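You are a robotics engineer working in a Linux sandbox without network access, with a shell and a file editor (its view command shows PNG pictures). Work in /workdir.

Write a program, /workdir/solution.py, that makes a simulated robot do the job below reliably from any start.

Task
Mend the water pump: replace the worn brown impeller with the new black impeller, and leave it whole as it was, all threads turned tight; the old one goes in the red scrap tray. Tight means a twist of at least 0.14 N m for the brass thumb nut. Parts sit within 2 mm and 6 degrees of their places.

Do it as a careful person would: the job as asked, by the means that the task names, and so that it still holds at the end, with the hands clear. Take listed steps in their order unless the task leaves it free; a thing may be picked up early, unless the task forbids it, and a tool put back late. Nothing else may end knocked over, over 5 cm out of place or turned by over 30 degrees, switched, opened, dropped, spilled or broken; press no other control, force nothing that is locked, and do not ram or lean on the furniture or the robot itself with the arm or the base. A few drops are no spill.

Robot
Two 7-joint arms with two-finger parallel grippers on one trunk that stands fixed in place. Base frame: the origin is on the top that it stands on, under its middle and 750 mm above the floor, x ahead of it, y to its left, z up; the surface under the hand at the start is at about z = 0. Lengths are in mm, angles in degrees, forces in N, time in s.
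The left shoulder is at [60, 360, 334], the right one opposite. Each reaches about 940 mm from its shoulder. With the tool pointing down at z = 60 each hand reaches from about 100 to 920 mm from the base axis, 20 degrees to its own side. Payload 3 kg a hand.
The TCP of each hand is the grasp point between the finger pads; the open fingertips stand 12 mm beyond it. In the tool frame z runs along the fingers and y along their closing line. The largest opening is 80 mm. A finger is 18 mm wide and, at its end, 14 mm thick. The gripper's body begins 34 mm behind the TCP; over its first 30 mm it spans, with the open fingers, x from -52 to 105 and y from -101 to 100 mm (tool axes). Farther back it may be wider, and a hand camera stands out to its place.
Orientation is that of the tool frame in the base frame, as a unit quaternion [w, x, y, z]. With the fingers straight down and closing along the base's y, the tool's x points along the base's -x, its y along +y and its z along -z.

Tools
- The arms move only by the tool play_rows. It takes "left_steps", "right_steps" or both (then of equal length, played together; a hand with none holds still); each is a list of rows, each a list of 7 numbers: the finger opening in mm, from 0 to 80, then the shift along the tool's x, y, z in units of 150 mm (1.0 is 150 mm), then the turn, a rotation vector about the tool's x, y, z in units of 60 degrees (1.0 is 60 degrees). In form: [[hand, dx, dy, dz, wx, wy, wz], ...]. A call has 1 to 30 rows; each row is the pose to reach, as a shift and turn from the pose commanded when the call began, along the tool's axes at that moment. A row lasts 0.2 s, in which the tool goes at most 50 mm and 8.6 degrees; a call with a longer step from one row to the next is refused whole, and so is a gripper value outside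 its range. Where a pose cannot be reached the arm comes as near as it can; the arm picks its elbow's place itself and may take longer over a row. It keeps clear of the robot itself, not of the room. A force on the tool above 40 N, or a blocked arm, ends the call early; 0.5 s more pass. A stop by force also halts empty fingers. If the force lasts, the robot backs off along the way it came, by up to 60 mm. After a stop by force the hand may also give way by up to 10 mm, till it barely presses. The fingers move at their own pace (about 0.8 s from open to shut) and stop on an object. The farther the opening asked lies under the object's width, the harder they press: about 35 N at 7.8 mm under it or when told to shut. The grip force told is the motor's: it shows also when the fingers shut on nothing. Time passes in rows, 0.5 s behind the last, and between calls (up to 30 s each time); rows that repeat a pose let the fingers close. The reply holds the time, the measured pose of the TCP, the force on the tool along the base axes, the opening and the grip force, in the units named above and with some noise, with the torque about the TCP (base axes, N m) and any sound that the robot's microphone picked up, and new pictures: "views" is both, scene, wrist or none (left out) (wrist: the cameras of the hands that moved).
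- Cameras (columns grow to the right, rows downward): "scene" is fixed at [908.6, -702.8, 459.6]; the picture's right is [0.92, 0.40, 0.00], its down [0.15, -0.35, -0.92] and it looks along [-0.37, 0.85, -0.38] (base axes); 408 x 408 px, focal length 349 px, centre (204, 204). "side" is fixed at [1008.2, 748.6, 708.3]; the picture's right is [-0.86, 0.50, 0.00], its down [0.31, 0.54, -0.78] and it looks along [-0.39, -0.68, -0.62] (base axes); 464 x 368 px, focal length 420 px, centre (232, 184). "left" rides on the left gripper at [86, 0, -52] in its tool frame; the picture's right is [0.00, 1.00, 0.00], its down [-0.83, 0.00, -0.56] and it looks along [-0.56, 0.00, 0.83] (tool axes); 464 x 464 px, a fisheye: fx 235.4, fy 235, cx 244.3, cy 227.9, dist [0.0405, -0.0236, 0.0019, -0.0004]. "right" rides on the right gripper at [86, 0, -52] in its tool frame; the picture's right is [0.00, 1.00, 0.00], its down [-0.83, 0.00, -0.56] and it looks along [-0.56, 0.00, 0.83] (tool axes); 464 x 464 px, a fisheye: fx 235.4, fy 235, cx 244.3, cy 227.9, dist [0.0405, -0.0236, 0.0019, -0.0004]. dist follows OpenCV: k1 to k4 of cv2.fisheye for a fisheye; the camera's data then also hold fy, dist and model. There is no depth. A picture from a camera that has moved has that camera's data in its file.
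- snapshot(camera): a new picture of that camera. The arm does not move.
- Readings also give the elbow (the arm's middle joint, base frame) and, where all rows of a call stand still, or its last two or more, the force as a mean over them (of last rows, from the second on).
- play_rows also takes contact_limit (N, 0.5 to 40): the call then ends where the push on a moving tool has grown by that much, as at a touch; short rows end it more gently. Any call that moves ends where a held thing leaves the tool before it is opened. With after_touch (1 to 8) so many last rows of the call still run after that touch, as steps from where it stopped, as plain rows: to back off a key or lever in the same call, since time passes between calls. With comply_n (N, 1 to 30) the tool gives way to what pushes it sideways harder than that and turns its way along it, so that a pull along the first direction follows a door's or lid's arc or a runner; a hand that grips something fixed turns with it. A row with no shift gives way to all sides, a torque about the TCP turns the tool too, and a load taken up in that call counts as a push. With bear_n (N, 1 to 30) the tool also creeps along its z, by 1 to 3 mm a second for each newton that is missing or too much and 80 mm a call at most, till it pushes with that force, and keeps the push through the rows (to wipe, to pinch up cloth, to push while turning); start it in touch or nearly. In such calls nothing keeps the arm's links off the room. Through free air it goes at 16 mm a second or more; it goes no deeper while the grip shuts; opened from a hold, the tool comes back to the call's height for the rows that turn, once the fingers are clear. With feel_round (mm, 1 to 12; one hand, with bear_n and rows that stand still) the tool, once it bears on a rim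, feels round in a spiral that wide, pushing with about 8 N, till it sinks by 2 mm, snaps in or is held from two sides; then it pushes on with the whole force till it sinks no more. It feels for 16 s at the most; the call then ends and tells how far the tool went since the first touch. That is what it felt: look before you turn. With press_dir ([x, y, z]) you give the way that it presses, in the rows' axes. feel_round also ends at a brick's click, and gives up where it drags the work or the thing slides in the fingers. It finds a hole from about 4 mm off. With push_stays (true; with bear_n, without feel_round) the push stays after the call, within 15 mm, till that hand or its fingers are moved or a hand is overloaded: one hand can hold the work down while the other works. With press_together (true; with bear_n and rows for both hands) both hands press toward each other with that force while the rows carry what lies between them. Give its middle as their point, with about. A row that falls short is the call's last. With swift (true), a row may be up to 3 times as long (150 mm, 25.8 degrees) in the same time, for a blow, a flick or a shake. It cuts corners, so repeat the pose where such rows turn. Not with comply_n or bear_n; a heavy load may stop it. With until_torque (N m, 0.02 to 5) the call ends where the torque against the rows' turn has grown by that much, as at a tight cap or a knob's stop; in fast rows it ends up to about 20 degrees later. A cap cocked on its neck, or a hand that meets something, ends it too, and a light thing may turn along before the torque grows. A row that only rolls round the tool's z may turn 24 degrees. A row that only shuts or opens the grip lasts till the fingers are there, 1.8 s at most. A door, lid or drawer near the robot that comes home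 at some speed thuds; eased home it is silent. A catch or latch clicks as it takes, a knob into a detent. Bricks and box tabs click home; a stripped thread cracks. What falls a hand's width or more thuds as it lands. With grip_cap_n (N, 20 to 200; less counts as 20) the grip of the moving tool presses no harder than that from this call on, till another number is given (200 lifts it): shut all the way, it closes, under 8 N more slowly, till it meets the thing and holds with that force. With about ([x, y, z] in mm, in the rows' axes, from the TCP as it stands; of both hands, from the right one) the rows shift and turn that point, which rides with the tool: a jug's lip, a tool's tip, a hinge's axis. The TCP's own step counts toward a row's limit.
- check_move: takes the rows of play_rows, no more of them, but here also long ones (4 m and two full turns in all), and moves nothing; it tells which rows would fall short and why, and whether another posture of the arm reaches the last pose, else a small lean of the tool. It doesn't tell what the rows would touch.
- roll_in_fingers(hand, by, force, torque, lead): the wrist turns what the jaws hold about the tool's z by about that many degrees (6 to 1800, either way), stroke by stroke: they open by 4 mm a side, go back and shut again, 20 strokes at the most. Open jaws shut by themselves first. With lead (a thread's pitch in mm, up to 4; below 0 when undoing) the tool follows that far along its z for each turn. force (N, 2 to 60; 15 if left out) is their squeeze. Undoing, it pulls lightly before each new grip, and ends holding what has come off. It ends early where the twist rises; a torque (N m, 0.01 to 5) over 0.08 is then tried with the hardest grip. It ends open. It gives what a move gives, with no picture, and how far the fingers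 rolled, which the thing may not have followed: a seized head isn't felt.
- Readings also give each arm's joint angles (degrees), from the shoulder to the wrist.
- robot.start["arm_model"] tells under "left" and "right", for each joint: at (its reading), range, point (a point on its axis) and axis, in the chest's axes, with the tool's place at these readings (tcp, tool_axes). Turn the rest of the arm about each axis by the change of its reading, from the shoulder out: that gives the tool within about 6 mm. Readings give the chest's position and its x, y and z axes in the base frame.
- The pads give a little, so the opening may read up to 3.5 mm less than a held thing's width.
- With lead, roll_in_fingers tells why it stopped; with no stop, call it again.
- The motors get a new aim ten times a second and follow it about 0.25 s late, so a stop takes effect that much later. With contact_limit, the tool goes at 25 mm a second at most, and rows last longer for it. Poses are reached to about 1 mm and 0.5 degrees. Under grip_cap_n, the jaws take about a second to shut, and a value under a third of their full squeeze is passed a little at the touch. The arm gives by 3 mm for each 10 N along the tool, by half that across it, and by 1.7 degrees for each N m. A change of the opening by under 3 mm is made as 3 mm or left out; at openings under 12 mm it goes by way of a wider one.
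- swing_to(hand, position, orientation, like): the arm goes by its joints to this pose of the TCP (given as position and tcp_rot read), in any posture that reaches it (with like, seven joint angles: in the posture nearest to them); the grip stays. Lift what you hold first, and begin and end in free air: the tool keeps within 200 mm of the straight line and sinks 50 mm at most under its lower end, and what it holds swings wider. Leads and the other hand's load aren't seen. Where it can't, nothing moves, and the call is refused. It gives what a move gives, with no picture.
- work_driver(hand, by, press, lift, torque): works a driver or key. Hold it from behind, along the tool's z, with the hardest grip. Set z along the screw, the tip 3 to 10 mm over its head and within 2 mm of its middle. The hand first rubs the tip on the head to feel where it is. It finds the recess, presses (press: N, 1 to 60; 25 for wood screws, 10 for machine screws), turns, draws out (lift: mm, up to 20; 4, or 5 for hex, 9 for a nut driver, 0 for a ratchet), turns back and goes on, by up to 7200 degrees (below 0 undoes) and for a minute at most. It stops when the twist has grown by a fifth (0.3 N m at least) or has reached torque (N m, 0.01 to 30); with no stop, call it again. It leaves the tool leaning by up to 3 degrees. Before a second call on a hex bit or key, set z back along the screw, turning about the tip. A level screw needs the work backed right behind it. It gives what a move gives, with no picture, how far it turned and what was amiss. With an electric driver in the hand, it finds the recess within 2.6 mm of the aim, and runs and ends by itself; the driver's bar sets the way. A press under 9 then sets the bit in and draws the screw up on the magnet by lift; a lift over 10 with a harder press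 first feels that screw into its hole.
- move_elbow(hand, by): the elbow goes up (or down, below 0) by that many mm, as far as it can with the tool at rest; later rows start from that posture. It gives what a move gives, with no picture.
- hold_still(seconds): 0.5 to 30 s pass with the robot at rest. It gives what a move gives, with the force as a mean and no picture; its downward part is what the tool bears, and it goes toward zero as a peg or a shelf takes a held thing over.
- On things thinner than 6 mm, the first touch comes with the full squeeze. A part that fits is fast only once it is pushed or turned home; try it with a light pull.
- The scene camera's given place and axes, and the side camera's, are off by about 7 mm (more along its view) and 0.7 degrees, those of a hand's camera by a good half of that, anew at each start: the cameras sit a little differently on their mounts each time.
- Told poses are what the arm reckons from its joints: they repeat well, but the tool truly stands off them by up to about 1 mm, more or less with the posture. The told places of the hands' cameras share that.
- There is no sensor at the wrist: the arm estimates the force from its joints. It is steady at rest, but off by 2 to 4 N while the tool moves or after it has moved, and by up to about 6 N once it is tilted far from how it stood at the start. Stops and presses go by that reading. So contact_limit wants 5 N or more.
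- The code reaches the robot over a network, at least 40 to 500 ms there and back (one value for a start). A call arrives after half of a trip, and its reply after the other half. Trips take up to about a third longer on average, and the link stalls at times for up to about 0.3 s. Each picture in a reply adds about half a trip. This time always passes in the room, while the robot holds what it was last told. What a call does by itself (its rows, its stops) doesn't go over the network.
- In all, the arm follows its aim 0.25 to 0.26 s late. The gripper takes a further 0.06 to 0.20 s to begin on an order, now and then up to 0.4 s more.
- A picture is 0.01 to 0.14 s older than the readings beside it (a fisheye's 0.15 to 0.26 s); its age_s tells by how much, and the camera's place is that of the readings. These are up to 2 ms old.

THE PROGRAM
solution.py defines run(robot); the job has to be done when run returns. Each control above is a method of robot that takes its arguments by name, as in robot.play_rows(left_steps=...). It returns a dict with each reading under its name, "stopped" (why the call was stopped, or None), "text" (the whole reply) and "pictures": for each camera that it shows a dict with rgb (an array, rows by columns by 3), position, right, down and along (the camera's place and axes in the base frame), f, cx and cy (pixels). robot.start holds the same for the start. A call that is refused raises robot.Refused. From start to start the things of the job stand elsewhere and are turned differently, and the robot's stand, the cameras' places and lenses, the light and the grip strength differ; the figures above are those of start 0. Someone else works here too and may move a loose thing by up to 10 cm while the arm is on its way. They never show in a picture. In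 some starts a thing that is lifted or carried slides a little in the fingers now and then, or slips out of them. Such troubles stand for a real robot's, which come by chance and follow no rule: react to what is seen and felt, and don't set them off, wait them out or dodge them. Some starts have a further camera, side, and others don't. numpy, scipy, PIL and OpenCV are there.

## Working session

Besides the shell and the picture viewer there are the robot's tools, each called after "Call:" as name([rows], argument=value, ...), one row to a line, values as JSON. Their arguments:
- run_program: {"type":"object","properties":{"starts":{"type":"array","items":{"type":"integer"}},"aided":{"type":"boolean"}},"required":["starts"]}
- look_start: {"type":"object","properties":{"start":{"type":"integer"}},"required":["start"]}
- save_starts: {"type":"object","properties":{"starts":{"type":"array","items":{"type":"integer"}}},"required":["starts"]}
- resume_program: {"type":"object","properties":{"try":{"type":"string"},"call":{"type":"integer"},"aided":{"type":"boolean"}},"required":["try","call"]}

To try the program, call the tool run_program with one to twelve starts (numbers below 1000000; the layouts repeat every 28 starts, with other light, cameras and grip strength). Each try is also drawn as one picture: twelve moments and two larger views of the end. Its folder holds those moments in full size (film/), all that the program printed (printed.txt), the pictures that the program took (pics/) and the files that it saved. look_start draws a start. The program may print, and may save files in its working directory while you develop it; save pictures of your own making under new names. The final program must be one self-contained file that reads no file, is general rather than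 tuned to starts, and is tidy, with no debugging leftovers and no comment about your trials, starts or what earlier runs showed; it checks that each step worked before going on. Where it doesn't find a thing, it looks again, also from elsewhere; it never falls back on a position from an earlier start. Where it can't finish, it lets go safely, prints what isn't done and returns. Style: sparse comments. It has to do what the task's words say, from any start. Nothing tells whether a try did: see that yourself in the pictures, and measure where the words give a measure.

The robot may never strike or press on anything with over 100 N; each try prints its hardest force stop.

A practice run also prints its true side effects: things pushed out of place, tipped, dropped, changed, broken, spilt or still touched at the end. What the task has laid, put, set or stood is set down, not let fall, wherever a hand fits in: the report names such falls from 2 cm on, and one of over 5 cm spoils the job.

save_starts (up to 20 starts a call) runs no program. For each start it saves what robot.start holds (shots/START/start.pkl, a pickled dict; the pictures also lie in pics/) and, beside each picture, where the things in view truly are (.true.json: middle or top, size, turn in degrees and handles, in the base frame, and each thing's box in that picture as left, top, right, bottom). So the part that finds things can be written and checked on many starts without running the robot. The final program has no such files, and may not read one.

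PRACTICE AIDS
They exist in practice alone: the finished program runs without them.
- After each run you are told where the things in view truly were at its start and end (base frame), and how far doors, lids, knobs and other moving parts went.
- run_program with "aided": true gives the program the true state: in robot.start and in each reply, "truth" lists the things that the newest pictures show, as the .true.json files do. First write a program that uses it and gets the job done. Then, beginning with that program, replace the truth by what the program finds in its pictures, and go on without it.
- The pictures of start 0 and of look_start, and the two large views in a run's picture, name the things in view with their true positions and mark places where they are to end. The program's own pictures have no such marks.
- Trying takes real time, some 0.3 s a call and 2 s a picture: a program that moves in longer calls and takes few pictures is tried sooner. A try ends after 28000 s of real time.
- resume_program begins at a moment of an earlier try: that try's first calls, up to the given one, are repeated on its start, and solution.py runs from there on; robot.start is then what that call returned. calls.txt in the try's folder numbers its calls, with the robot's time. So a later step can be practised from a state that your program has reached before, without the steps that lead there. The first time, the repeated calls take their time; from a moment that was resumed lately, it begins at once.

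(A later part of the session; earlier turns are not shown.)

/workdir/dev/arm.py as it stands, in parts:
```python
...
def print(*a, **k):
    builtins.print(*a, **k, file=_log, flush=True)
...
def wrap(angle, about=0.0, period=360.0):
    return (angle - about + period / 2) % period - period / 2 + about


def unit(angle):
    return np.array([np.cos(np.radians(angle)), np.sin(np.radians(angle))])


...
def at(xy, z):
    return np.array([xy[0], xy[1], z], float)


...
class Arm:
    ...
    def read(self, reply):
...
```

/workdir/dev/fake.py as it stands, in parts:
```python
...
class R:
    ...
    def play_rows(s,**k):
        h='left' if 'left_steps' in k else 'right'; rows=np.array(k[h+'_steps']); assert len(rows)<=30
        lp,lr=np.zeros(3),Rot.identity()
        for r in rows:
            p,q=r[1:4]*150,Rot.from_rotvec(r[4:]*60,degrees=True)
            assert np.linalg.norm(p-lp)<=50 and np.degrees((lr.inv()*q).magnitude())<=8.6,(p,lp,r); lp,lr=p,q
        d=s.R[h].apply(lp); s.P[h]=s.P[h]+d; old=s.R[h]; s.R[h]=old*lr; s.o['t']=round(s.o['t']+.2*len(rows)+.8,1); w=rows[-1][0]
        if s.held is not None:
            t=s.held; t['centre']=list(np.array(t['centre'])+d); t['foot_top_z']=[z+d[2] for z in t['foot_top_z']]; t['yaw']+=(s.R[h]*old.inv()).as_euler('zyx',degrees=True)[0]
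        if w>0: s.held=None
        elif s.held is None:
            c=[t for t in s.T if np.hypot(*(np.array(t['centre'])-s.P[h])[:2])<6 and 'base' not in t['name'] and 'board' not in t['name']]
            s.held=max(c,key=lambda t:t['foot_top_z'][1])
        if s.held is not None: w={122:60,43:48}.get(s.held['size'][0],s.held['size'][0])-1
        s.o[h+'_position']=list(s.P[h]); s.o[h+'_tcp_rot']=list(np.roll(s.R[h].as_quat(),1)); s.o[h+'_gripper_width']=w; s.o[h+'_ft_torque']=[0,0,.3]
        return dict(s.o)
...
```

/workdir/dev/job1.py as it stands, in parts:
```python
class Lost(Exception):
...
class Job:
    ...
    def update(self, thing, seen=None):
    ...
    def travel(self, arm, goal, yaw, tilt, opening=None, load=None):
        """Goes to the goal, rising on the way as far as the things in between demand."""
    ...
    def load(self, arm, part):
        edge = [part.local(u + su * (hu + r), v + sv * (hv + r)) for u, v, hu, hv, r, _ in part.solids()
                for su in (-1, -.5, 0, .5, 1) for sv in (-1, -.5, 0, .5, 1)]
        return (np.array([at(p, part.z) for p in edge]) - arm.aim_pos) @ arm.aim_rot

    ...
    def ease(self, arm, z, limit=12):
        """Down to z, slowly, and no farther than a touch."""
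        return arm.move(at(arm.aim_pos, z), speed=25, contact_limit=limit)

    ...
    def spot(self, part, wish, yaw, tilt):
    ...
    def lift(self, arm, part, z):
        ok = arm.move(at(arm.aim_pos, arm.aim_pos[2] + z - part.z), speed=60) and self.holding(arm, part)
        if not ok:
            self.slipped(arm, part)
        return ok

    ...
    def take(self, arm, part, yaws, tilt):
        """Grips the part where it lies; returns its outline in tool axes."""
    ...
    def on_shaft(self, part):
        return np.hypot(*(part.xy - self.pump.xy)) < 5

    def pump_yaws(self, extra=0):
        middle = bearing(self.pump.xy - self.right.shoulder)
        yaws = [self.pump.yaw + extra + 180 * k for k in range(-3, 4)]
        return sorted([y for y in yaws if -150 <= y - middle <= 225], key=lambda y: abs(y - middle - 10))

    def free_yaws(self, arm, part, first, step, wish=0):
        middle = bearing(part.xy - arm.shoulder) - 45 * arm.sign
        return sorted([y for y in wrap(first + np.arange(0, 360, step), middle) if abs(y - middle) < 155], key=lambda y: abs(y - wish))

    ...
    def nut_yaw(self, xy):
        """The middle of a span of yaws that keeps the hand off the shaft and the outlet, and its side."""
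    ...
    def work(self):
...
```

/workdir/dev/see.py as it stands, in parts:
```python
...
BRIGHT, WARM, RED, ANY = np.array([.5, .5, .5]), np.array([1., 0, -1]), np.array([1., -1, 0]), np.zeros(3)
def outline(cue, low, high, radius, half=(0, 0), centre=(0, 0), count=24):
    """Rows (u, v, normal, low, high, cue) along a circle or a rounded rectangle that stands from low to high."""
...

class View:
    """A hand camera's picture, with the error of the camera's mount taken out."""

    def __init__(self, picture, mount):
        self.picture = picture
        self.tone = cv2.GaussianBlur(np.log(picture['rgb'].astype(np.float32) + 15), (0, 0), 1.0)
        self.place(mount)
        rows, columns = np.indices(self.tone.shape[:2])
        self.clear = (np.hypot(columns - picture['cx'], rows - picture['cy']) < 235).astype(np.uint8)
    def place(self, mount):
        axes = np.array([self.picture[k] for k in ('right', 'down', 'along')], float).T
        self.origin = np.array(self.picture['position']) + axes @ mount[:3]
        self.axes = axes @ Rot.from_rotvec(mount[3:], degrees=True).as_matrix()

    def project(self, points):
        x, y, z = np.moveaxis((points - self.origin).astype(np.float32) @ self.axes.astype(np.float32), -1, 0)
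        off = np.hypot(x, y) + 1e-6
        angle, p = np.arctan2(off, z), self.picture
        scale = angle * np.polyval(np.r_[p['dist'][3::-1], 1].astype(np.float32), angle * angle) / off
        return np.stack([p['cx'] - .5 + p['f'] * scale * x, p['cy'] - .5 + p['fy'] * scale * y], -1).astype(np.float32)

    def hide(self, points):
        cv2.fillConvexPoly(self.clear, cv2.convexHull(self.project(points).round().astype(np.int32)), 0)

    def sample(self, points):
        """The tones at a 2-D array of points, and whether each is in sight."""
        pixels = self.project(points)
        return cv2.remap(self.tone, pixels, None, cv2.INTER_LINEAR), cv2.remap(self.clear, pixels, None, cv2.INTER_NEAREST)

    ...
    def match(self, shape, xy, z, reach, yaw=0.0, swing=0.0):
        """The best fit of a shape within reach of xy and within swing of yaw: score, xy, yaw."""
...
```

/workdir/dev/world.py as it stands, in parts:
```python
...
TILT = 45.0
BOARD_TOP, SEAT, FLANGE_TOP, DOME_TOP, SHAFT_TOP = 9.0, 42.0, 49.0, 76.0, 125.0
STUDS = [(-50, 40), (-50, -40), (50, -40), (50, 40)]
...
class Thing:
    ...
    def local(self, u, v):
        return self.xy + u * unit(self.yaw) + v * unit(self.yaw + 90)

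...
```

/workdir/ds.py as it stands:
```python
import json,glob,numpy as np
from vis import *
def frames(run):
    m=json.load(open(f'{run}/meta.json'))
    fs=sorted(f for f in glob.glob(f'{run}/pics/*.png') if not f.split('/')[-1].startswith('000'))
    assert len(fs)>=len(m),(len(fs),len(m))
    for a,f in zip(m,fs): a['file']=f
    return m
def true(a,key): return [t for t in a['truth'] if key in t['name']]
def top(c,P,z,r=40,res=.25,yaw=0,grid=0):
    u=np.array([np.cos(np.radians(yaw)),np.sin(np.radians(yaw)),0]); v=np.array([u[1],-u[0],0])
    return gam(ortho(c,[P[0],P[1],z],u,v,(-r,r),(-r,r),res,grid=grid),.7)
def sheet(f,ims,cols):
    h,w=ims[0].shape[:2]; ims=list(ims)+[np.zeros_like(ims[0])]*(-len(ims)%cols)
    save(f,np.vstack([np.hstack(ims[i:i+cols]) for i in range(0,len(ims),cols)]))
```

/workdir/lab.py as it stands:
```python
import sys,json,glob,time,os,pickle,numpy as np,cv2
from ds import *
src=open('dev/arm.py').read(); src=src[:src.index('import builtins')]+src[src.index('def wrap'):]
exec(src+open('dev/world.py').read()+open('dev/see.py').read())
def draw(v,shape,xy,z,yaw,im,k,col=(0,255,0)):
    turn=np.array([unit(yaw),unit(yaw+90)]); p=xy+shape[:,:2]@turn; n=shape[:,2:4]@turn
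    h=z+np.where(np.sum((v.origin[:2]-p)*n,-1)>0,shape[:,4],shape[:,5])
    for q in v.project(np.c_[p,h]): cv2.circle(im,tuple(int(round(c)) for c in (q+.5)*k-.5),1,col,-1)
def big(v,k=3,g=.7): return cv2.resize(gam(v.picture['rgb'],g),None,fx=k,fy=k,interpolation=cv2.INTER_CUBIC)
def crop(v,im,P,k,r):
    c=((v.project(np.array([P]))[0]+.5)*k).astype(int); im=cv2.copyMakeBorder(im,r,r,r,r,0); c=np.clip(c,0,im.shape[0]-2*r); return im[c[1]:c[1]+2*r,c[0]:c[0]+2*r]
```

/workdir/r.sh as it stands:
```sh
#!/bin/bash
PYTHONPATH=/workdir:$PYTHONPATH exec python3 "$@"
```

View /workdir/tmp/a.png

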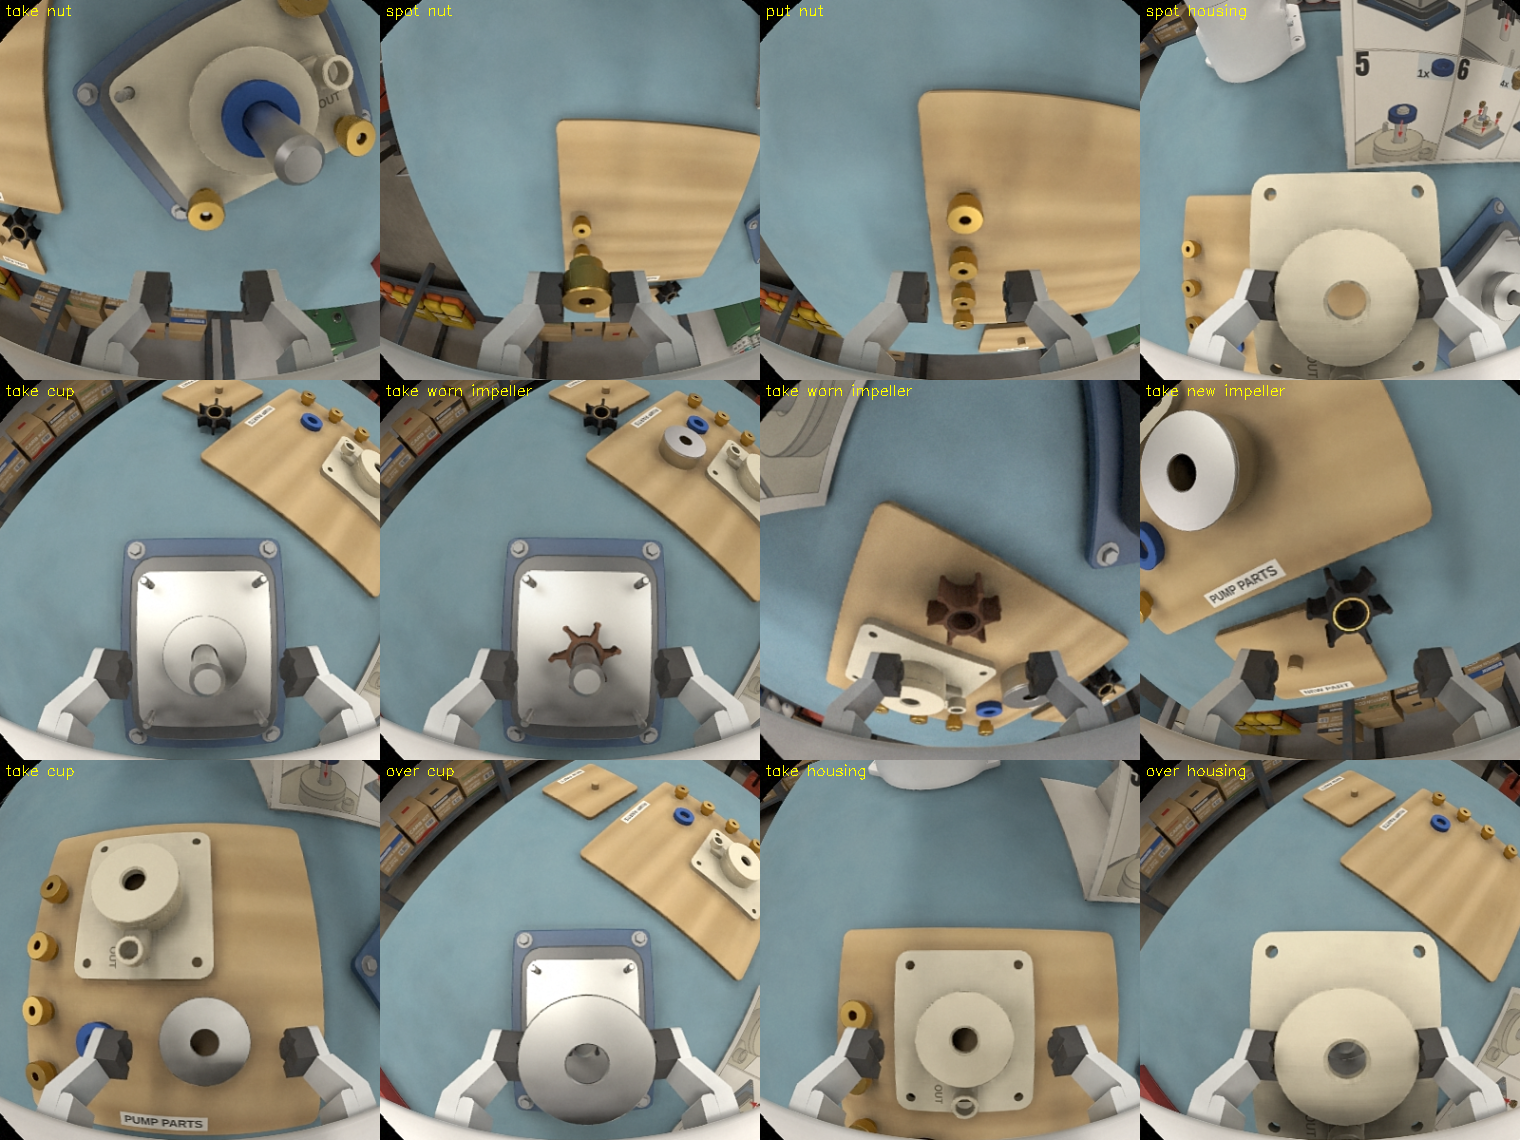

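```bash
cd /workdir; for r in runs/01[1235]_*; do grep -E -A1 'SLIP' $r/log.txt | grep -v '^--' | sed 's/  */ /g; s/\[ /[/g' | sed -E 's/ e \[.* y / y /; s/ f \[.* w / w /; s/ q .*//' | tr '\n' ' ' | sed "s|^|${r:5} |" | cut -c1-330; [ -n "$(grep SLIP $r/log.txt)" ] && echo; done; grep -c 'left the tool' runs/01[1235]_*/log.txt | tr '\n' ' ' | sed 's/runs.//g; s/.log.txt//g'
```

```text
012_start45  SLIP nut t 256.5 p [440.8 -152.1 83.5] y 61/-0 w 0.0 gf 30.2  MOVED nut [385. -295.] [453.0, -119.0, 19.0] -83.0 0 

013_start30  SLIP worn impeller t 382.6 p [397.5 -208.3 45.1] y -72/0 w 32.8 gf 31.9  lies at [398. -209.] 9.0 15.0 0 pump [456. 7.] 

013_start49  SLIP nut t 148.5 p [484.6 -495.3 68.7] y -0/0 w 0.0 gf 31.5  MOVED nut [485. -495.] [488.0, -466.0, 19.0] 68.0 0  SLIP nut t 276.0 p [505.7 -25.5 109. ] y 164/0 w 0.0 gf 31.0  lies at [504. -25.] 55.0 -7.0 0 pump [527. -85.] 

015_start33  SLIP cup t 361.9 p [516.7 8.5 126.2] y 102/45 w 13.7 gf 40.9  lies at [518. 6.] 42.0 103.0 0 pump [517. 7.] 

011_start0:0 011_start19:2 011_start2:0 011_start4:1 012_start28:0 012_start29:0 012_start30:0 012_start34:0 012_start35:0 012_start45:1 012_start47:0 012_start49:0 013_start28:0 013_start29:0 013_start30:1 013_start35:0 013_start45:0 013_start49:2 015_start31:0 015_start32:0 015_start33:1 015_start36:0 
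```

```bash
cd /workdir; cat >> lab.py <<'E'
from scipy.optimize import least_squares
def mounts(run):
    f='tmp/mount_%s.pkl'%os.path.basename(run)
    return pickle.load(open(f,'rb'))
def vortho(v,P,z,r,res,yaw=0):
    g=np.arange(-r,r,res)+res/2; U,V=np.meshgrid(g,g); xy=np.array(P[:2])+U[...,None]*unit(yaw)-V[...,None]*unit(yaw+90)
    im=cv2.remap(gam(v.picture['rgb'],.65),v.project(np.dstack([xy,np.full(U.shape,z)])),None,cv2.INTER_CUBIC); ov=im.copy()
    for a in np.arange(-(r//10)*10,r,10):
        x=int((a+r)/res); cv2.line(ov,(x,0),(x,999),(0,255,0) if a else (255,0,0),1); cv2.line(ov,(0,x),(999,x),(0,255,0) if a else (255,0,0),1)
    return cv2.addWeighted(im,.75,ov,.25,0)
E
cat > tmp/c4.py <<'E'
from lab import *
BOLTS=[(s*88,t*62) for s in(-1,1) for t in(-1,1)]
NUT=outline(WARM,8,20,11); RING=outline(-WARM,0,10,16); WASH=outline(BRIGHT,12,13,9)
BASE=np.vstack([outline(BRIGHT,42,42,11,(50,40),count=40)]+[outline(BRIGHT,12,13,9,centre=s,count=6) for s in BOLTS])
for run in sorted(glob.glob('runs/01[35]_*')):
    m=frames(run); M={}
    for side in('right','left'):
        O=[]
        for a in [a for a in m if a['tag']=='calibrate' and a['side']==side]:
            v=View(load(a['file']),np.zeros(6)); t=true(a,'pump base')[0]
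            f=v.match(BASE,np.array(t['centre'][:2]),0,12,t['yaw'],3); th=Thing('pump',f.xy,0,f.yaw)
            for shape,z,top,pts in((NUT,49,69,STUDS),(RING,76,86,[(0,0)]),(WASH,0,13,BOLTS),(outline(ANY,125,125,7),0,125,[(0,0)])):
                if (side=='left' and z) or (side=='right' and top==125): continue
                for p in pts:
                    g=v.match(shape,th.local(*p),z,4)
                    if g.score>.45: O.append((v,p,top,v.project(at(g.xy,top))))
        if not O: continue
        def res(q):
            th=Thing('pump',q[6:8],0,q[8]); r=[]
            for v,p,top,px in O: v.place(q[:6]); r+=list(v.project(at(th.local(*p),top))-px)
            return np.r_[r,q[:3]/20,q[3:6]/2]
        s=least_squares(lambda q:res(q+np.r_[np.zeros(6),t['centre'][:2],t['yaw']]-100),np.full(9,100.),loss='soft_l1',f_scale=.3,diff_step=3e-4)
        M[side]=s.x[:6]-100; print(run[5:],side,s.x-100,'%.2f'%s.fun.std())
    pickle.dump(M,open('tmp/mount_%s.pkl'%os.path.basename(run),'wb'))
run='runs/015_start31'; m=frames(run); M=mounts(run); ims=[]
def pick(tag,i=0): return [a for a in m if a['tag']==tag][i]
for a,key,z,r in [(pick('take new impeller',1),'black',31,30),(pick('put worn impeller'),'worn',31,30),(pick('take housing',1),'housing',43,66),(pick('take housing',1),'housing',16,66),(pick('take cup',1),'cup',34,30),(pick('take ring',1),'ring',19,30)]:
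    t=true(a,key)[0]; ims.append(vortho(View(load(a['file']),M['right']),t['centre'],z,r,r/220,t['yaw'])[:440,:440])
sheet('tmp/a.png',ims,3)
E
./r.sh tmp/c4.py
```

```text
013_start28 right [ 1.28 -3.    3.21  0.09 -0.15  0.2   0.35 -0.18 -0.67] 0.46
013_start29 right [-1.86  2.47 -4.95 -0.27 -0.28  0.01  0.45  0.32 -0.14] 0.42
013_start30 right [ 1.16 -0.61 -7.17 -0.68  0.15  0.12  0.12  0.02  0.14] 0.55
013_start35 right [ 1.   -1.78  5.34 -0.23 -0.27 -0.12 -0.63  0.75 -0.41] 0.33
013_start45 right [ 4.08 -7.03  5.35  0.53  0.2   0.19  0.12 -0.94 -0.29] 0.62
013_start49 right [-6.39  0.18  5.03 -0.27  0.02  0.07 -0.56  1.29 -0.  ] 0.34
015_start31 right [ 1.8   3.09  3.32 -0.11  0.41  0.5   0.15 -0.51 -0.23] 0.28
015_start31 left [ 2.43  3.23 -7.91  0.43  0.23 -0.17 -0.65 -0.56 -0.14] 0.32
015_start32 right [-1.05 -2.56  5.37 -0.13 -0.12  0.21  0.83 -0.33  0.18] 0.58
015_start32 left [-0.83  3.06 -2.47  0.48  0.09  0.43 -0.6  -0.23 -0.16] 0.23
015_start33 right [-4.97  2.47  3.02  0.34  0.01  0.38 -0.35 -1.27  0.22] 0.34
015_start33 left [-0.87  1.68  4.73 -0.26 -0.36 -0.13  0.23 -0.03  0.37] 0.24
015_start36 right [-0.45 -0.69  7.81  0.27 -0.2   0.53 -0.45 -0.91 -0.56] 0.57
015_start36 left [-1.19 -3.5  -4.65  0.77  0.07  0.24 -1.15  0.67  0.36] 0.45
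```

View /workdir/tmp/a.png

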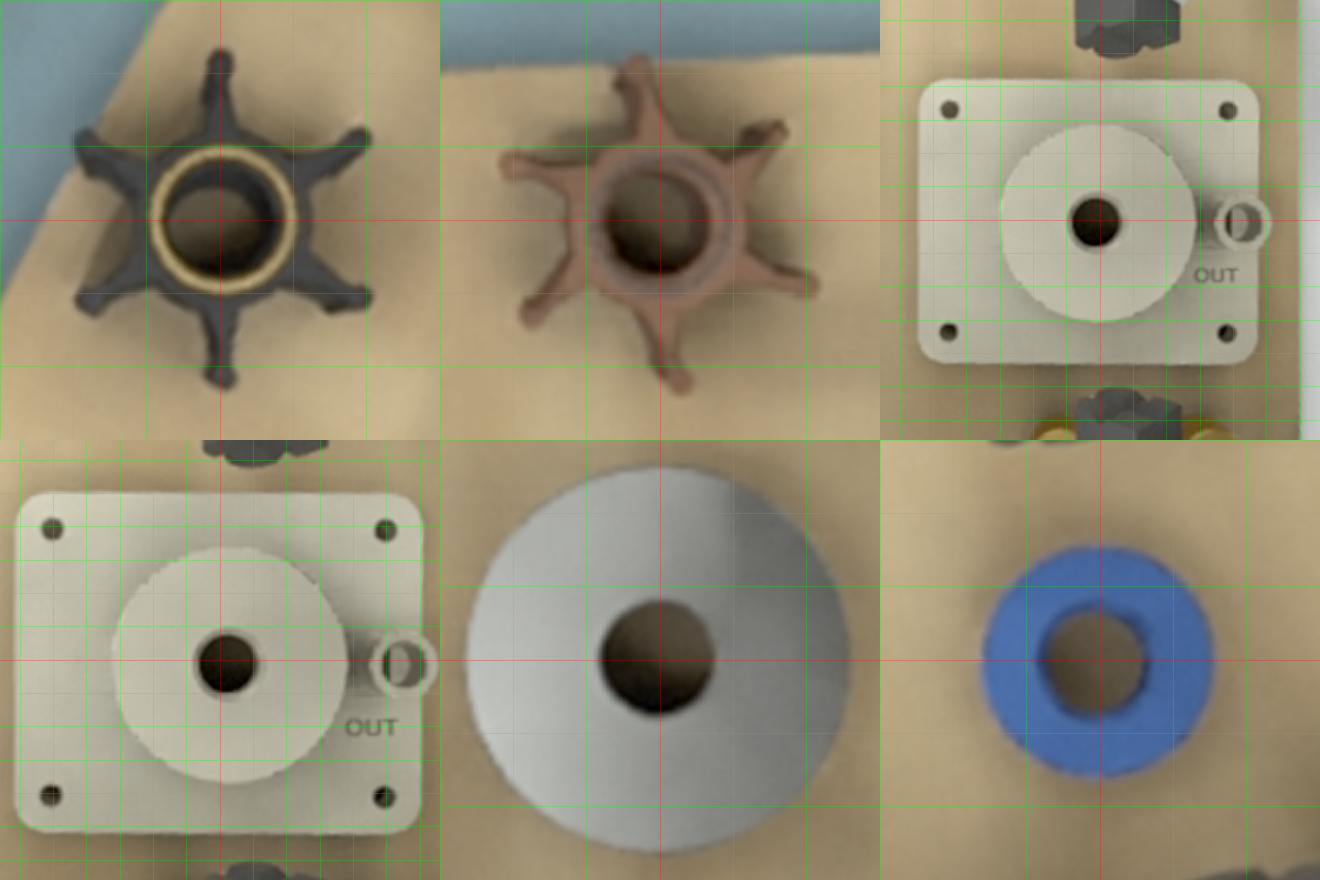

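```bash
cd /workdir; python3 - <<'E'
s=open('dev/see.py').read()
s=s.replace('''class View:''','''def vanes(cue, bend):
    rows = []
    for angle in range(0, 360, 60):
        rows.append((*(12.3 * unit(angle + 30)), *unit(angle + 30)))
        rows.append((*(23.2 * unit(angle + bend)), *unit(angle + bend)))
        rows += [(*(r * unit(angle + bend * r / 23) + 1.9 * unit(angle + side)), *unit(angle + side))
                 for r in (16.5, 20.5) for side in (-90, 90)]
    return np.array([(*row, 0, 22, *cue) for row in rows])


BOLTS = [(u, v) for u in (-88, 88) for v in (-62, 62)]
BOLT = outline(BRIGHT, 12, 13, 9)
SHAPES = {name: np.vstack(parts) for name, parts in {
    'pump': [outline(BRIGHT, SEAT, SEAT, 11, (50, 40), count=32), outline(ANY, SHAFT_TOP, SHAFT_TOP, 6, count=8)] +
            [outline(BRIGHT, 12, 13, 9, centre=c, count=8) for c in BOLTS],
    'closed pump': [outline(BRIGHT, SEAT, FLANGE_TOP, 11, (50, 40), count=32), outline(ANY, SHAFT_TOP, SHAFT_TOP, 6, count=8)] +
                   [outline(BRIGHT, 12, 13, 9, centre=c, count=8) for c in BOLTS],
    'nut': [outline(ANY, 8, 20, 11), outline(-BRIGHT, 20, 20, 3.3, count=8)],
    'ring': [outline(-WARM, 0, 10, 16), outline(ANY, 10, 10, 7.8, count=8)],
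    'cup': [outline(ANY, 25, 25, 26.6), outline(ANY, 25, 25, 8, count=12)],
    'housing': [outline(ANY, 0, 7, 11, (50, 40)), outline(ANY, 34, 34, 29.6, count=12), outline(ANY, 34, 34, 7.8, count=8),
                outline(-BRIGHT, 34, 34, 6, centre=(43, 0), count=8), outline(BRIGHT, 34, 34, 8.5, centre=(43, 0), count=8)] +
               [outline(ANY, 7, 7, 3.2, centre=c, count=4) for c in STUDS],
    'worn impeller': [vanes(ANY, 8), outline(ANY, 22, 22, 7.8, count=8)],
    'new impeller': [vanes(-BRIGHT, 0), outline(BRIGHT + WARM, 22, 22, 10, count=12)],
    'pump board': [outline(WARM, 0, BOARD_TOP, 6, (124, 114), count=40)],
    'part board': [outline(WARM, 0, BOARD_TOP, 6, (54, 49), count=32)],
    'tray': [outline(RED, 0, 30, 3, (72, 57), count=32)],
}.items()}


class View:''')
s=s.replace('''    def sample(self''','''    def hide_hand(self, arm):
        half = arm.width / 2
        for s in (-1, 1):
            self.hide(arm.pos + box((-9, 9), (s * half, s * (half + 14)), (12, -8)) @ arm.rot.T)
            self.hide(arm.pos + np.vstack([box((-10, 10), (s * (half + 4), s * (half + 16)), (-4,)),
                                           box((-12, 12), (s * (half + 16), s * (half + 40)), (-34,))]) @ arm.rot.T)
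        for y in range(-100, 100, 20):
            self.hide(arm.pos + box((-20, 23), (y, y + 20), (-34, -75)) @ arm.rot.T)

    def sample(self''')
s=s.replace('''def vanes(''','''def box(xs, ys, zs):
    return np.array([(x, y, z) for x in xs for y in ys for z in zs], float)


def vanes(''')
open('dev/see.py','w').write(s)
E
cat >> lab.py <<'E'
class FA:
    def __init__(s,a): s.pos,s.rot,s.width=np.array(a['pos']),np.array(a['rot']),a['w']
def view(a,M):
    v=View(load(a['file']),M.get(a['side'],np.zeros(6))); v.hide_hand(FA(a)); return v
TRUE = {'pump': 'water pump base', 'nut': 'brass thumb nut', 'ring': 'blue slinger ring', 'housing': 'cream pump housing', 'cup': 'steel liner cup',
        'worn impeller': 'worn brown impeller', 'new impeller': 'black impeller', 'tray': 'red scrap tray', 'pump board': 'pump board', 'part board': 'new part board'}
E
cat > tmp/c5.py <<'E'
from lab import *
run='runs/015_start33'; m=frames(run); M=mounts(run); ims=[]
def pick(tag,i=0): return [a for a in m if a['tag']==tag][i]
for a in (pick('take nut',2),pick('take housing',1),pick('survey',2)):
    v=view(a,M); im=big(v,1); im[v.clear==0]//=2; im=cv2.resize(im,None,fx=1.15,fy=1.15)
    for k,n in TRUE.items():
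        for t in true(a,n): draw(v,SHAPES[k],np.array(t['centre'][:2]),t['foot_top_z'][0] ,t['yaw']+{'pump board':90,'new impeller':30,'worn impeller':30}.get(k,0),im,1.15)
    ims.append(im)
sheet('tmp/a.png',ims,3)
E
./r.sh tmp/c5.py
```

```text
(no output)
```

View /workdir/tmp/a.png

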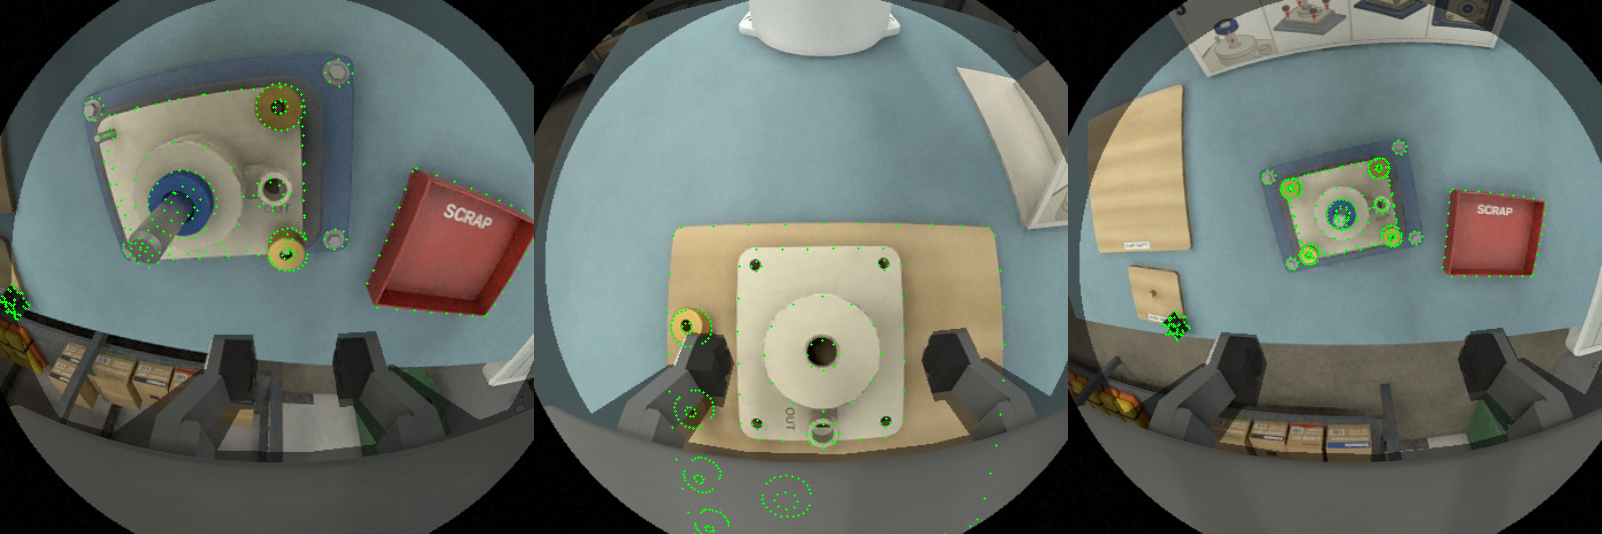

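```bash
cd /workdir; cat > tmp/c6.py <<'E'
from lab import *
OFF={'pump board':90,'new impeller':30,'worn impeller':30}
SW={'pump':3,'housing':6,'tray':4,'pump board':3,'part board':6,'new impeller':30,'worn impeller':30}
R=[]
for run in sorted(glob.glob('runs/01[35]_*')):
    m=frames(run); M=mounts(run)
    for a in m:
        if a['side'] not in M or a['tag'] in('spun','pulled'): continue
        v=view(a,M); palm=v.tone[425:445,200:290].mean((0,1))
        hs=true(a,'housing'); closed=hs and abs(hs[0]['foot_top_z'][0]-42)<2
        for k,n in TRUE.items():
            if a['tag'].split(' ',1)[-1]!=k and not (k=='pump' and a['tag'].split()[0] in('take','fitted')) and a['tag'] not in('survey',): continue
            for t in true(a,n):
                c=np.array(t['centre']); d=np.linalg.norm(c-v.origin)
                if d>420 or not v.sample(np.array([[c]]))[1][0,0] or t['tilt']>5: continue
                if k=='nut' and np.hypot(*(c-a['pos'])[:2])>60 and a['tag']!='survey': continue
                if k=='pump' and np.hypot(*(c-a['pos'])[:2])>100 and a['tag']!='survey': continue
                sh=SHAPES['closed pump' if k=='pump' and closed else k]; z=t['foot_top_z'][0]; y=t['yaw']+OFF.get(k,0)
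                t0=time.time(); f=v.match(sh,c[:2]+[1.3,-.7],z,6,y+(7 if 'imp' in k else .5),SW.get(k,0)); dt=time.time()-t0
                turn=np.array([unit(f.yaw),unit(f.yaw+90)]); n0={'nut':24,'ring':24,'cup':24,'housing':24,'new impeller':36,'worn impeller':36}.get(k,8)
                P=np.c_[f.xy+(sh[:n0,:2]-(1.9 if 'imp' in k else 3)*sh[:n0,2:4])@turn,z+sh[:n0,5]]; tone,ok=v.sample(P[None]); tone=np.median(tone[0][ok[0]>0],0) if ok.any() else np.zeros(3)
                R.append((run[5:],a['n'],a['tag'],k,'hand' if z>80 else 'pump' if z>35 else 'low',f.score,*(f.xy-c[:2]),wrap(f.yaw-y,0,60) if k in SW else 0,dt,*tone,*palm))
pickle.dump(R,open('tmp/R.pkl','wb'))
E
cat > tmp/c7.py <<'E'
import pickle,numpy as np,collections
R=pickle.load(open('tmp/R.pkl','rb')); G=collections.defaultdict(list)
for r in R: G[(r[3],r[4],r[2].split()[0])].append(r)
for k in sorted(G):
    A=np.array([r[5:] for r in G[k]]); e=np.hypot(A[:,1],A[:,2]); t=A[:,5:8]; W=t[:,0]-t[:,2]; Gr=t[:,1]-(t[:,0]+t[:,2])/2
    print('%-32s n%3d sc %.2f %.2f err %.1f %.1f yaw %.1f %.1f t%.2f W %.2f..%.2f G %.2f..%.2f L %.1f..%.1f'%(' '.join(k),len(A),A[:,0].min(),np.median(A[:,0]),np.median(e),e.max(),np.median(A[:,3]),abs(A[:,3]).max(),A[:,4].mean(),W.min(),W.max(),Gr.min(),Gr.max(),t.mean(1).min(),t.mean(1).max()))
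A=np.array([r[-3:] for r in R]); print('palm W',np.percentile(A[:,0]-A[:,2],[0,50,100]),'L',np.percentile(A.mean(1),[0,50,100]))
E
time ./r.sh tmp/c6.py; python3 tmp/c7.py
```

```text
cup hand entered                 n  4 sc 0.65 0.69 err 1.6 2.1 yaw 0.0 0.0 t0.02 W 0.02..0.08 G 0.01..0.04 L 4.3..5.0
cup hand held                    n 10 sc 0.53 0.64 err 1.5 2.5 yaw 0.0 0.0 t0.02 W 0.02..0.19 G -0.03..0.04 L 4.5..5.0
cup hand over                    n  4 sc 0.64 0.69 err 1.5 2.0 yaw 0.0 0.0 t0.02 W 0.02..0.08 G 0.02..0.04 L 4.4..5.0
cup hand spot                    n  4 sc 0.56 0.68 err 1.0 1.2 yaw 0.0 0.0 t0.02 W 0.03..0.10 G 0.02..0.04 L 4.3..4.9
cup low put                      n  9 sc 0.61 0.70 err 2.1 2.9 yaw 0.0 0.0 t0.01 W 0.04..0.25 G -0.01..0.04 L 4.0..4.9
cup low take                     n  4 sc 0.69 0.76 err 0.5 2.5 yaw 0.0 0.0 t0.01 W 0.03..0.10 G 0.02..0.04 L 4.2..4.9
cup pump fitted                  n  4 sc 0.45 0.48 err 2.0 3.0 yaw 0.0 0.0 t0.01 W 0.03..0.09 G 0.02..0.03 L 4.3..5.1
cup pump slip0                   n  1 sc 0.41 0.41 err 2.4 2.4 yaw 0.0 0.0 t0.01 W 0.07..0.07 G 0.04..0.04 L 4.8..4.8
cup pump slip1                   n  1 sc 0.43 0.43 err 1.5 1.5 yaw 0.0 0.0 t0.01 W 0.07..0.07 G 0.04..0.04 L 4.9..4.9
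cup pump take                    n 11 sc 0.39 0.42 err 1.5 3.0 yaw 0.0 0.0 t0.01 W 0.02..0.21 G -0.03..0.04 L 4.7..5.2
housing hand entered             n  4 sc 0.56 0.63 err 1.4 1.5 yaw -0.0 0.8 t0.60 W 0.17..0.25 G 0.05..0.07 L 4.8..5.4
housing hand held                n 10 sc 0.55 0.63 err 1.3 2.1 yaw 0.1 0.8 t0.62 W 0.18..0.37 G 0.02..0.08 L 5.0..5.4
housing hand over                n  4 sc 0.52 0.61 err 1.7 2.6 yaw -0.2 1.5 t0.57 W 0.17..0.23 G 0.06..0.07 L 4.8..5.4
housing hand spot                n  4 sc 0.54 0.58 err 1.3 2.3 yaw 0.1 0.4 t0.68 W 0.16..0.24 G 0.05..0.08 L 5.0..5.4
housing low put                  n 10 sc 0.72 0.77 err 0.9 2.8 yaw -0.0 0.7 t0.29 W 0.18..0.38 G 0.01..0.08 L 4.8..5.3
housing low take                 n  4 sc 0.68 0.81 err 1.1 1.9 yaw 0.1 0.5 t0.31 W 0.18..0.24 G 0.05..0.07 L 5.1..5.2
housing pump fitted              n  4 sc 0.64 0.73 err 1.4 1.7 yaw -0.1 0.9 t0.34 W 0.18..0.25 G 0.05..0.08 L 4.9..5.2
housing pump survey              n 12 sc 0.54 0.61 err 2.3 5.9 yaw -0.2 6.7 t0.09 W 0.22..0.43 G 0.01..0.15 L 4.8..5.3
housing pump take                n 10 sc 0.62 0.73 err 0.9 2.2 yaw 0.1 0.9 t0.28 W 0.17..0.36 G 0.01..0.08 L 4.9..5.4
new impeller hand entered        n  4 sc 0.37 0.84 err 1.5 3.9 yaw -0.2 1.0 t0.60 W 0.05..0.19 G 0.00..0.06 L 3.4..4.1
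new impeller hand over           n  4 sc 0.36 0.39 err 3.9 4.4 yaw -1.0 1.8 t0.62 W 0.07..0.18 G 0.00..0.11 L 3.6..4.4
new impeller hand spot           n  3 sc 0.28 0.32 err 3.2 4.6 yaw -11.1 11.9 t0.60 W 0.17..0.24 G 0.03..0.12 L 3.4..3.6
new impeller low held            n  3 sc 0.32 0.33 err 3.8 4.4 yaw -4.6 24.3 t0.57 W 0.13..0.20 G 0.01..0.03 L 3.3..3.7
new impeller low put             n  4 sc 0.71 0.73 err 1.2 2.1 yaw -0.5 0.9 t0.48 W 0.11..0.19 G 0.00..0.04 L 3.7..4.0
new impeller low survey          n  1 sc 0.62 0.62 err 1.7 1.7 yaw 1.4 1.4 t0.04 W 0.07..0.07 G 0.03..0.03 L 3.7..3.7
new impeller low take            n  7 sc 0.60 0.91 err 1.1 2.4 yaw 0.0 0.6 t0.51 W 0.03..0.14 G 0.00..0.06 L 3.5..3.9
new impeller pump fitted         n  4 sc 0.62 0.79 err 1.3 2.7 yaw -0.1 1.2 t0.27 W 0.06..0.13 G 0.02..0.09 L 3.5..4.0
nut hand held                    n 40 sc 0.56 0.65 err 2.7 4.9 yaw 0.0 0.0 t0.01 W 0.74..1.04 G 0.15..0.25 L 3.9..4.6
nut hand spot                    n 16 sc 0.59 0.67 err 2.3 3.2 yaw 0.0 0.0 t0.01 W 0.83..0.93 G 0.16..0.24 L 4.2..4.5
nut low put                      n 67 sc 0.61 0.68 err 1.8 6.2 yaw 0.0 0.0 t0.01 W 0.86..1.07 G 0.17..0.27 L 4.3..5.2
nut low slip0                    n  2 sc 0.60 0.65 err 1.8 1.9 yaw 0.0 0.0 t0.01 W 0.98..1.00 G 0.16..0.19 L 4.9..5.1
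nut low slip1                    n  2 sc 0.68 0.73 err 0.5 0.7 yaw 0.0 0.0 t0.01 W 0.44..0.97 G 0.18..0.21 L 5.2..5.4
nut pump slip0                   n  1 sc 0.73 0.73 err 0.9 0.9 yaw 0.0 0.0 t0.01 W 1.04..1.04 G 0.18..0.18 L 4.6..4.6
nut pump slip1                   n  1 sc 0.77 0.77 err 0.8 0.8 yaw 0.0 0.0 t0.01 W 1.01..1.01 G 0.17..0.17 L 4.6..4.6
nut pump survey                  n 49 sc 0.60 0.82 err 1.7 3.0 yaw 0.0 0.0 t0.01 W 0.61..0.94 G 0.12..0.23 L 4.3..5.3
nut pump take                    n 41 sc 0.65 0.74 err 1.2 3.4 yaw 0.0 0.0 t0.01 W 0.77..1.07 G 0.15..0.26 L 4.2..5.2
part board low survey            n  9 sc 0.73 0.78 err 2.0 4.8 yaw 0.1 1.0 t0.04 W 0.41..0.60 G 0.03..0.09 L 4.7..5.3
pump low fitted                  n 12 sc 0.74 0.79 err 1.3 2.1 yaw 0.2 0.4 t0.19 W 0.01..0.25 G 0.01..0.08 L 4.3..5.5
pump low survey                  n 12 sc 0.56 0.77 err 1.7 2.7 yaw -0.1 0.7 t0.08 W 0.17..0.35 G -0.01..0.14 L 4.9..5.4
pump low take                    n 82 sc 0.46 0.71 err 1.0 3.3 yaw 0.1 1.2 t0.25 W 0.01..0.42 G -0.04..0.09 L 4.7..5.5
pump board low survey            n 10 sc 0.78 0.82 err 2.1 3.2 yaw -0.0 0.2 t0.05 W 0.27..0.45 G 0.01..0.10 L 4.7..5.3
ring hand held                   n 10 sc 0.70 0.82 err 1.4 2.1 yaw 0.0 0.0 t0.01 W -0.90..-0.64 G -0.12..-0.06 L 3.8..4.3
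ring hand spot                   n  4 sc 0.86 0.89 err 1.4 2.2 yaw 0.0 0.0 t0.01 W -0.93..-0.85 G -0.07..-0.03 L 3.8..4.3
ring low put                     n 10 sc 0.93 0.95 err 1.5 3.1 yaw 0.0 0.0 t0.01 W -1.02..-0.77 G -0.10..-0.04 L 4.0..4.6
ring low take                    n 16 sc 0.95 0.96 err 1.3 2.5 yaw 0.0 0.0 t0.01 W -1.01..-0.92 G -0.07..-0.03 L 4.3..4.6
ring pump survey                 n 13 sc 0.66 0.75 err 1.5 2.4 yaw 0.0 0.0 t0.01 W -0.86..-0.45 G -0.12..-0.03 L 4.2..4.8
ring pump take                   n 10 sc 0.68 0.80 err 0.9 1.8 yaw 0.0 0.0 t0.01 W -0.91..-0.62 G -0.11..0.03 L 4.1..4.5
tray low over                    n  4 sc 0.75 0.78 err 1.0 2.1 yaw -0.2 0.5 t0.10 W 0.96..1.09 G -0.41..-0.37 L 4.1..4.4
tray low survey                  n  4 sc 0.86 0.90 err 2.5 5.1 yaw -0.1 0.3 t0.04 W 0.66..1.01 G -0.39..-0.24 L 4.2..4.5
worn impeller hand held          n 10 sc 0.65 0.72 err 1.4 2.4 yaw -0.2 1.0 t0.56 W 0.44..0.64 G -0.08..0.01 L 4.0..4.4
worn impeller hand spot          n  4 sc 0.70 0.72 err 1.5 2.0 yaw -0.6 0.6 t0.53 W 0.45..0.60 G -0.05..-0.02 L 4.1..4.3
worn impeller low put            n 14 sc 0.52 0.60 err 1.3 2.6 yaw 0.1 4.1 t0.35 W 0.56..0.73 G -0.10..-0.00 L 3.9..4.4
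worn impeller low take           n  4 sc 0.67 0.68 err 0.4 1.3 yaw 0.5 1.1 t0.49 W 0.62..0.71 G -0.03..-0.00 L 4.0..4.2
worn impeller pump take          n 10 sc 0.65 0.73 err 1.3 2.4 yaw -0.5 3.0 t0.27 W 0.34..0.54 G -0.08..0.02 L 4.1..4.5
palm W [-0.01944828  0.07322311  0.26833773] L [4.28205967 5.13173819 5.57398605]
real	1m44.002s
user	1m40.098s
sys	0m2.706s
```

```bash
cd /workdir; cat > dev/e13.py <<'E'

GRIP = {'ring': 25, 'new impeller': 38.5, 'worn impeller': 38.5}
class Drops(Job):
    def snap(self, arm, tag):
        time.sleep(0.3); Job.snap(self, arm, tag)

    def holding(self, arm, part):
        return arm.reply[arm.side + '_gripper_force'] > 5 and arm.width > 1.5 * part.kind.radius

    def drop(self, arm, part, load, xy, yaw, z):
        """carry toward xy and let go on the way"""
        follow = arm.follow
        def cut(poses, **k):
            fine = [poses[0]]
            P = np.array([np.r_[arm.aim_pos, arm.yaw, arm.tilt]] + [np.r_[p[0], p[1], p[2]] for p in poses])
            n = int(len(P) * 1.5); P = np.array([np.interp(np.linspace(0, len(P) - 1, n), np.arange(len(P)), c) for c in P.T]).T[1:]
            if len(P) < 4: return follow(poses, **k)
            i = RNG.integers(0, len(P) - 2); w = min(80, max(arm.width, 2 * part.kind.radius) + 7)
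            return follow([(p[:3], p[3], p[4], arm.opening if j < i else w) for j, p in enumerate(P[:i + 3])], **k)
        move = arm.move
        arm.move = lambda *a, **k: (setattr(arm, 'follow', follow), move(*a, **k), setattr(arm, 'follow', cut))[1]
        arm.follow = cut
        self.travel(arm, at(xy, z), yaw, round(arm.tilt / 45) * 45, load=load)
        arm.follow, arm.move = follow, move
        where = arm.pos.copy(); arm.grip(80 if part.name != 'nut' else 40)
        arm.move(at(arm.aim_pos, max(170, arm.aim_pos[2])), trim=True)
        part.xy = where[:2]; self.things.append(part)
        for d in (-40, 40):
            arm.move(at(where[:2] + [50, d], 210), 0, 34, 80, trim=True); self.snap(arm, 'dropped ' + part.name)
        ok = self.update(part)
        if ok:
            t = [t for t in self.seen if t['name'] == TRUE[part.name] and np.hypot(*(part.xy - t['centre'][:2])) < 1][0]
            d = part.xy - self.pump.xy
            print('DROP', part.name, 'from z %.0f' % where[2], 'moved %.0f' % np.hypot(*(part.xy - where[:2])), 'z', t['centre'][2], 'tilt', part.tip, 'uv', np.round([d @ unit(self.pump.yaw), d @ unit(self.pump.yaw + 90)]))
            for yaw in (-30, 70):
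                arm.move(at(part.xy + 15 * unit(yaw), max(165, part.z + 120)), yaw, 15, trim=True); self.snap(arm, 'close ' + part.name)
        else: print('DROP', part.name, 'unseen')
        return ok

    def grab(self, arm, part, yaws, tilt):
        grip = arm.grip
        arm.grip = lambda o: grip(o or GRIP.get(part.name, 0))
        try: return self.take(arm, part, yaws, tilt)
        finally: arm.grip = grip

    def play(self, arm, part, load, wish, rounds):
        for k in range(rounds):
            tilt = round(arm.tilt / 45) * 45
            if k % 2 == 0 or part.z > 35: goal = (self.board.xy + wish, 0, 70 if part.name != 'housing' else 80)
            elif part.name == 'nut': goal = (self.pump.local(*part.stud), self.nut_yaw(self.pump.local(*part.stud))[0], 100)
            else: goal = (self.pump.xy, self.pump_yaws()[0], SHAFT_TOP + 8 + part.kind.hold)
            if not self.drop(arm, part, load, *goal): return
            if part.tip > 45: return
            try:
                sym = 60 if 'impeller' in part.name else 180 if part.name == 'housing' else 20
                tilt = 0 if part.name == 'nut' or part.tip > 3 or k == rounds - 1 else TILT
                if self.on_shaft(part): load = self.grab(arm, part, lambda: self.pump_yaws(wrap(part.yaw - self.pump.yaw - 90, 0, 60) if sym == 60 else 0), TILT)
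                else: load = self.grab(arm, part, lambda: self.free_yaws(arm, part, part.yaw + (90 if sym == 60 else 0), sym), tilt)
            except Lost as e:
                print('  lost', e); return
            if not self.lift(arm, part, SHAFT_TOP + 8 if self.on_shaft(part) else part.z + 25): return
            self.snap(arm, 'held ' + part.name)
        self.put(arm, part, load, wish)

    def put(self, arm, part, load, wish):
        tilt = round(arm.tilt / 45) * 45; xy = self.spot(part, wish, 0, tilt); rise = -np.min((load @ arm.aim_rot.T)[:, 2]); turn = -arm.yaw
        self.travel(arm, at(xy, 9 + rise + 40), 0, tilt, load=load); arm.move(at(xy, 9 + rise + 20), speed=100, trim=True); self.ease(arm, 9 + rise - 2)
        part.xy, part.z = xy, 9; self.things.append(part); arm.grip(part.kind.opening); arm.move(at(xy, arm.aim_pos[2] + 55), speed=150, trim=True)
        self.snap(arm, 'put ' + part.name); self.update(part); print('  put', part.name, part.z, part.tip)

    def set_down(self, arm, part, load, xy, yaw, floor=BOARD_TOP):
        self.play(arm, part, load, xy - self.board.xy, 3 if part.name == 'nut' else 2); return True

    def scrap(self, part): pass
    def fit(self, *a): raise Lost('done')


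def run(robot):
    import traceback
    global RNG
    RNG = np.random.default_rng(int(abs(robot.start['right_position'][0]) * 10 + np.sum(robot.start['pictures']['right']['rgb'][::50, ::50])))
    job = Drops(robot)
    try: job.work()
    except Exception:
        print(traceback.format_exc()[-400:])
E
cat dev/arm.py dev/world.py dev/job1.py dev/e13.py > solution.py; for n in 0 5; do python3 dev/fake.py $n; grep -v '^   !' tmp/log.txt | tail -4 | cut -c1-160; done
```

```text
t 439.8
  File "/workdir/solution.py", line 342, in take
    raise Lost('could not take ' + part.name)
s.Lost: could not take ring

t 437.8
  File "/workdir/solution.py", line 342, in take
    raise Lost('could not take ' + part.name)
s.Lost: could not take ring
```

```bash
cd /workdir; python3 - <<'E'
s=open('dev/fake.py').read()
s=s.replace("""        if w>0: s.held=None
        elif s.held is None:""","""        size=lambda t:{122:60,43:48}.get(t['size'][0],t['size'][0])
        if s.held is not None and w>size(s.held)-3: s.held=None
        elif s.held is None and w in(0,25,38.5):""")
s=s.replace("s.o[h+'_gripper_width']=w;","s.o[h+'_gripper_width']=w; s.o[h+'_gripper_force']=35*(s.held is not None);")
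s=s.replace("s.held=max(c,key=lambda t:t['foot_top_z'][1])","s.held=max(c,key=lambda t:t['foot_top_z'][1]) if c else None")
open('dev/fake.py','w').write(s)
E
for n in 0 5; do python3 dev/fake.py $n; grep -v '^   !' tmp/log.txt | grep -c DROP;  grep -v '^   !' tmp/log.txt | tail -3 | cut -c1-160; done
```

```text
t 813.4
22
                       ^^^^^^^^^^^^^^^^^^
s.Lost: done

t 800.4
22
                       ^^^^^^^^^^^^^^^^^^
s.Lost: done
```

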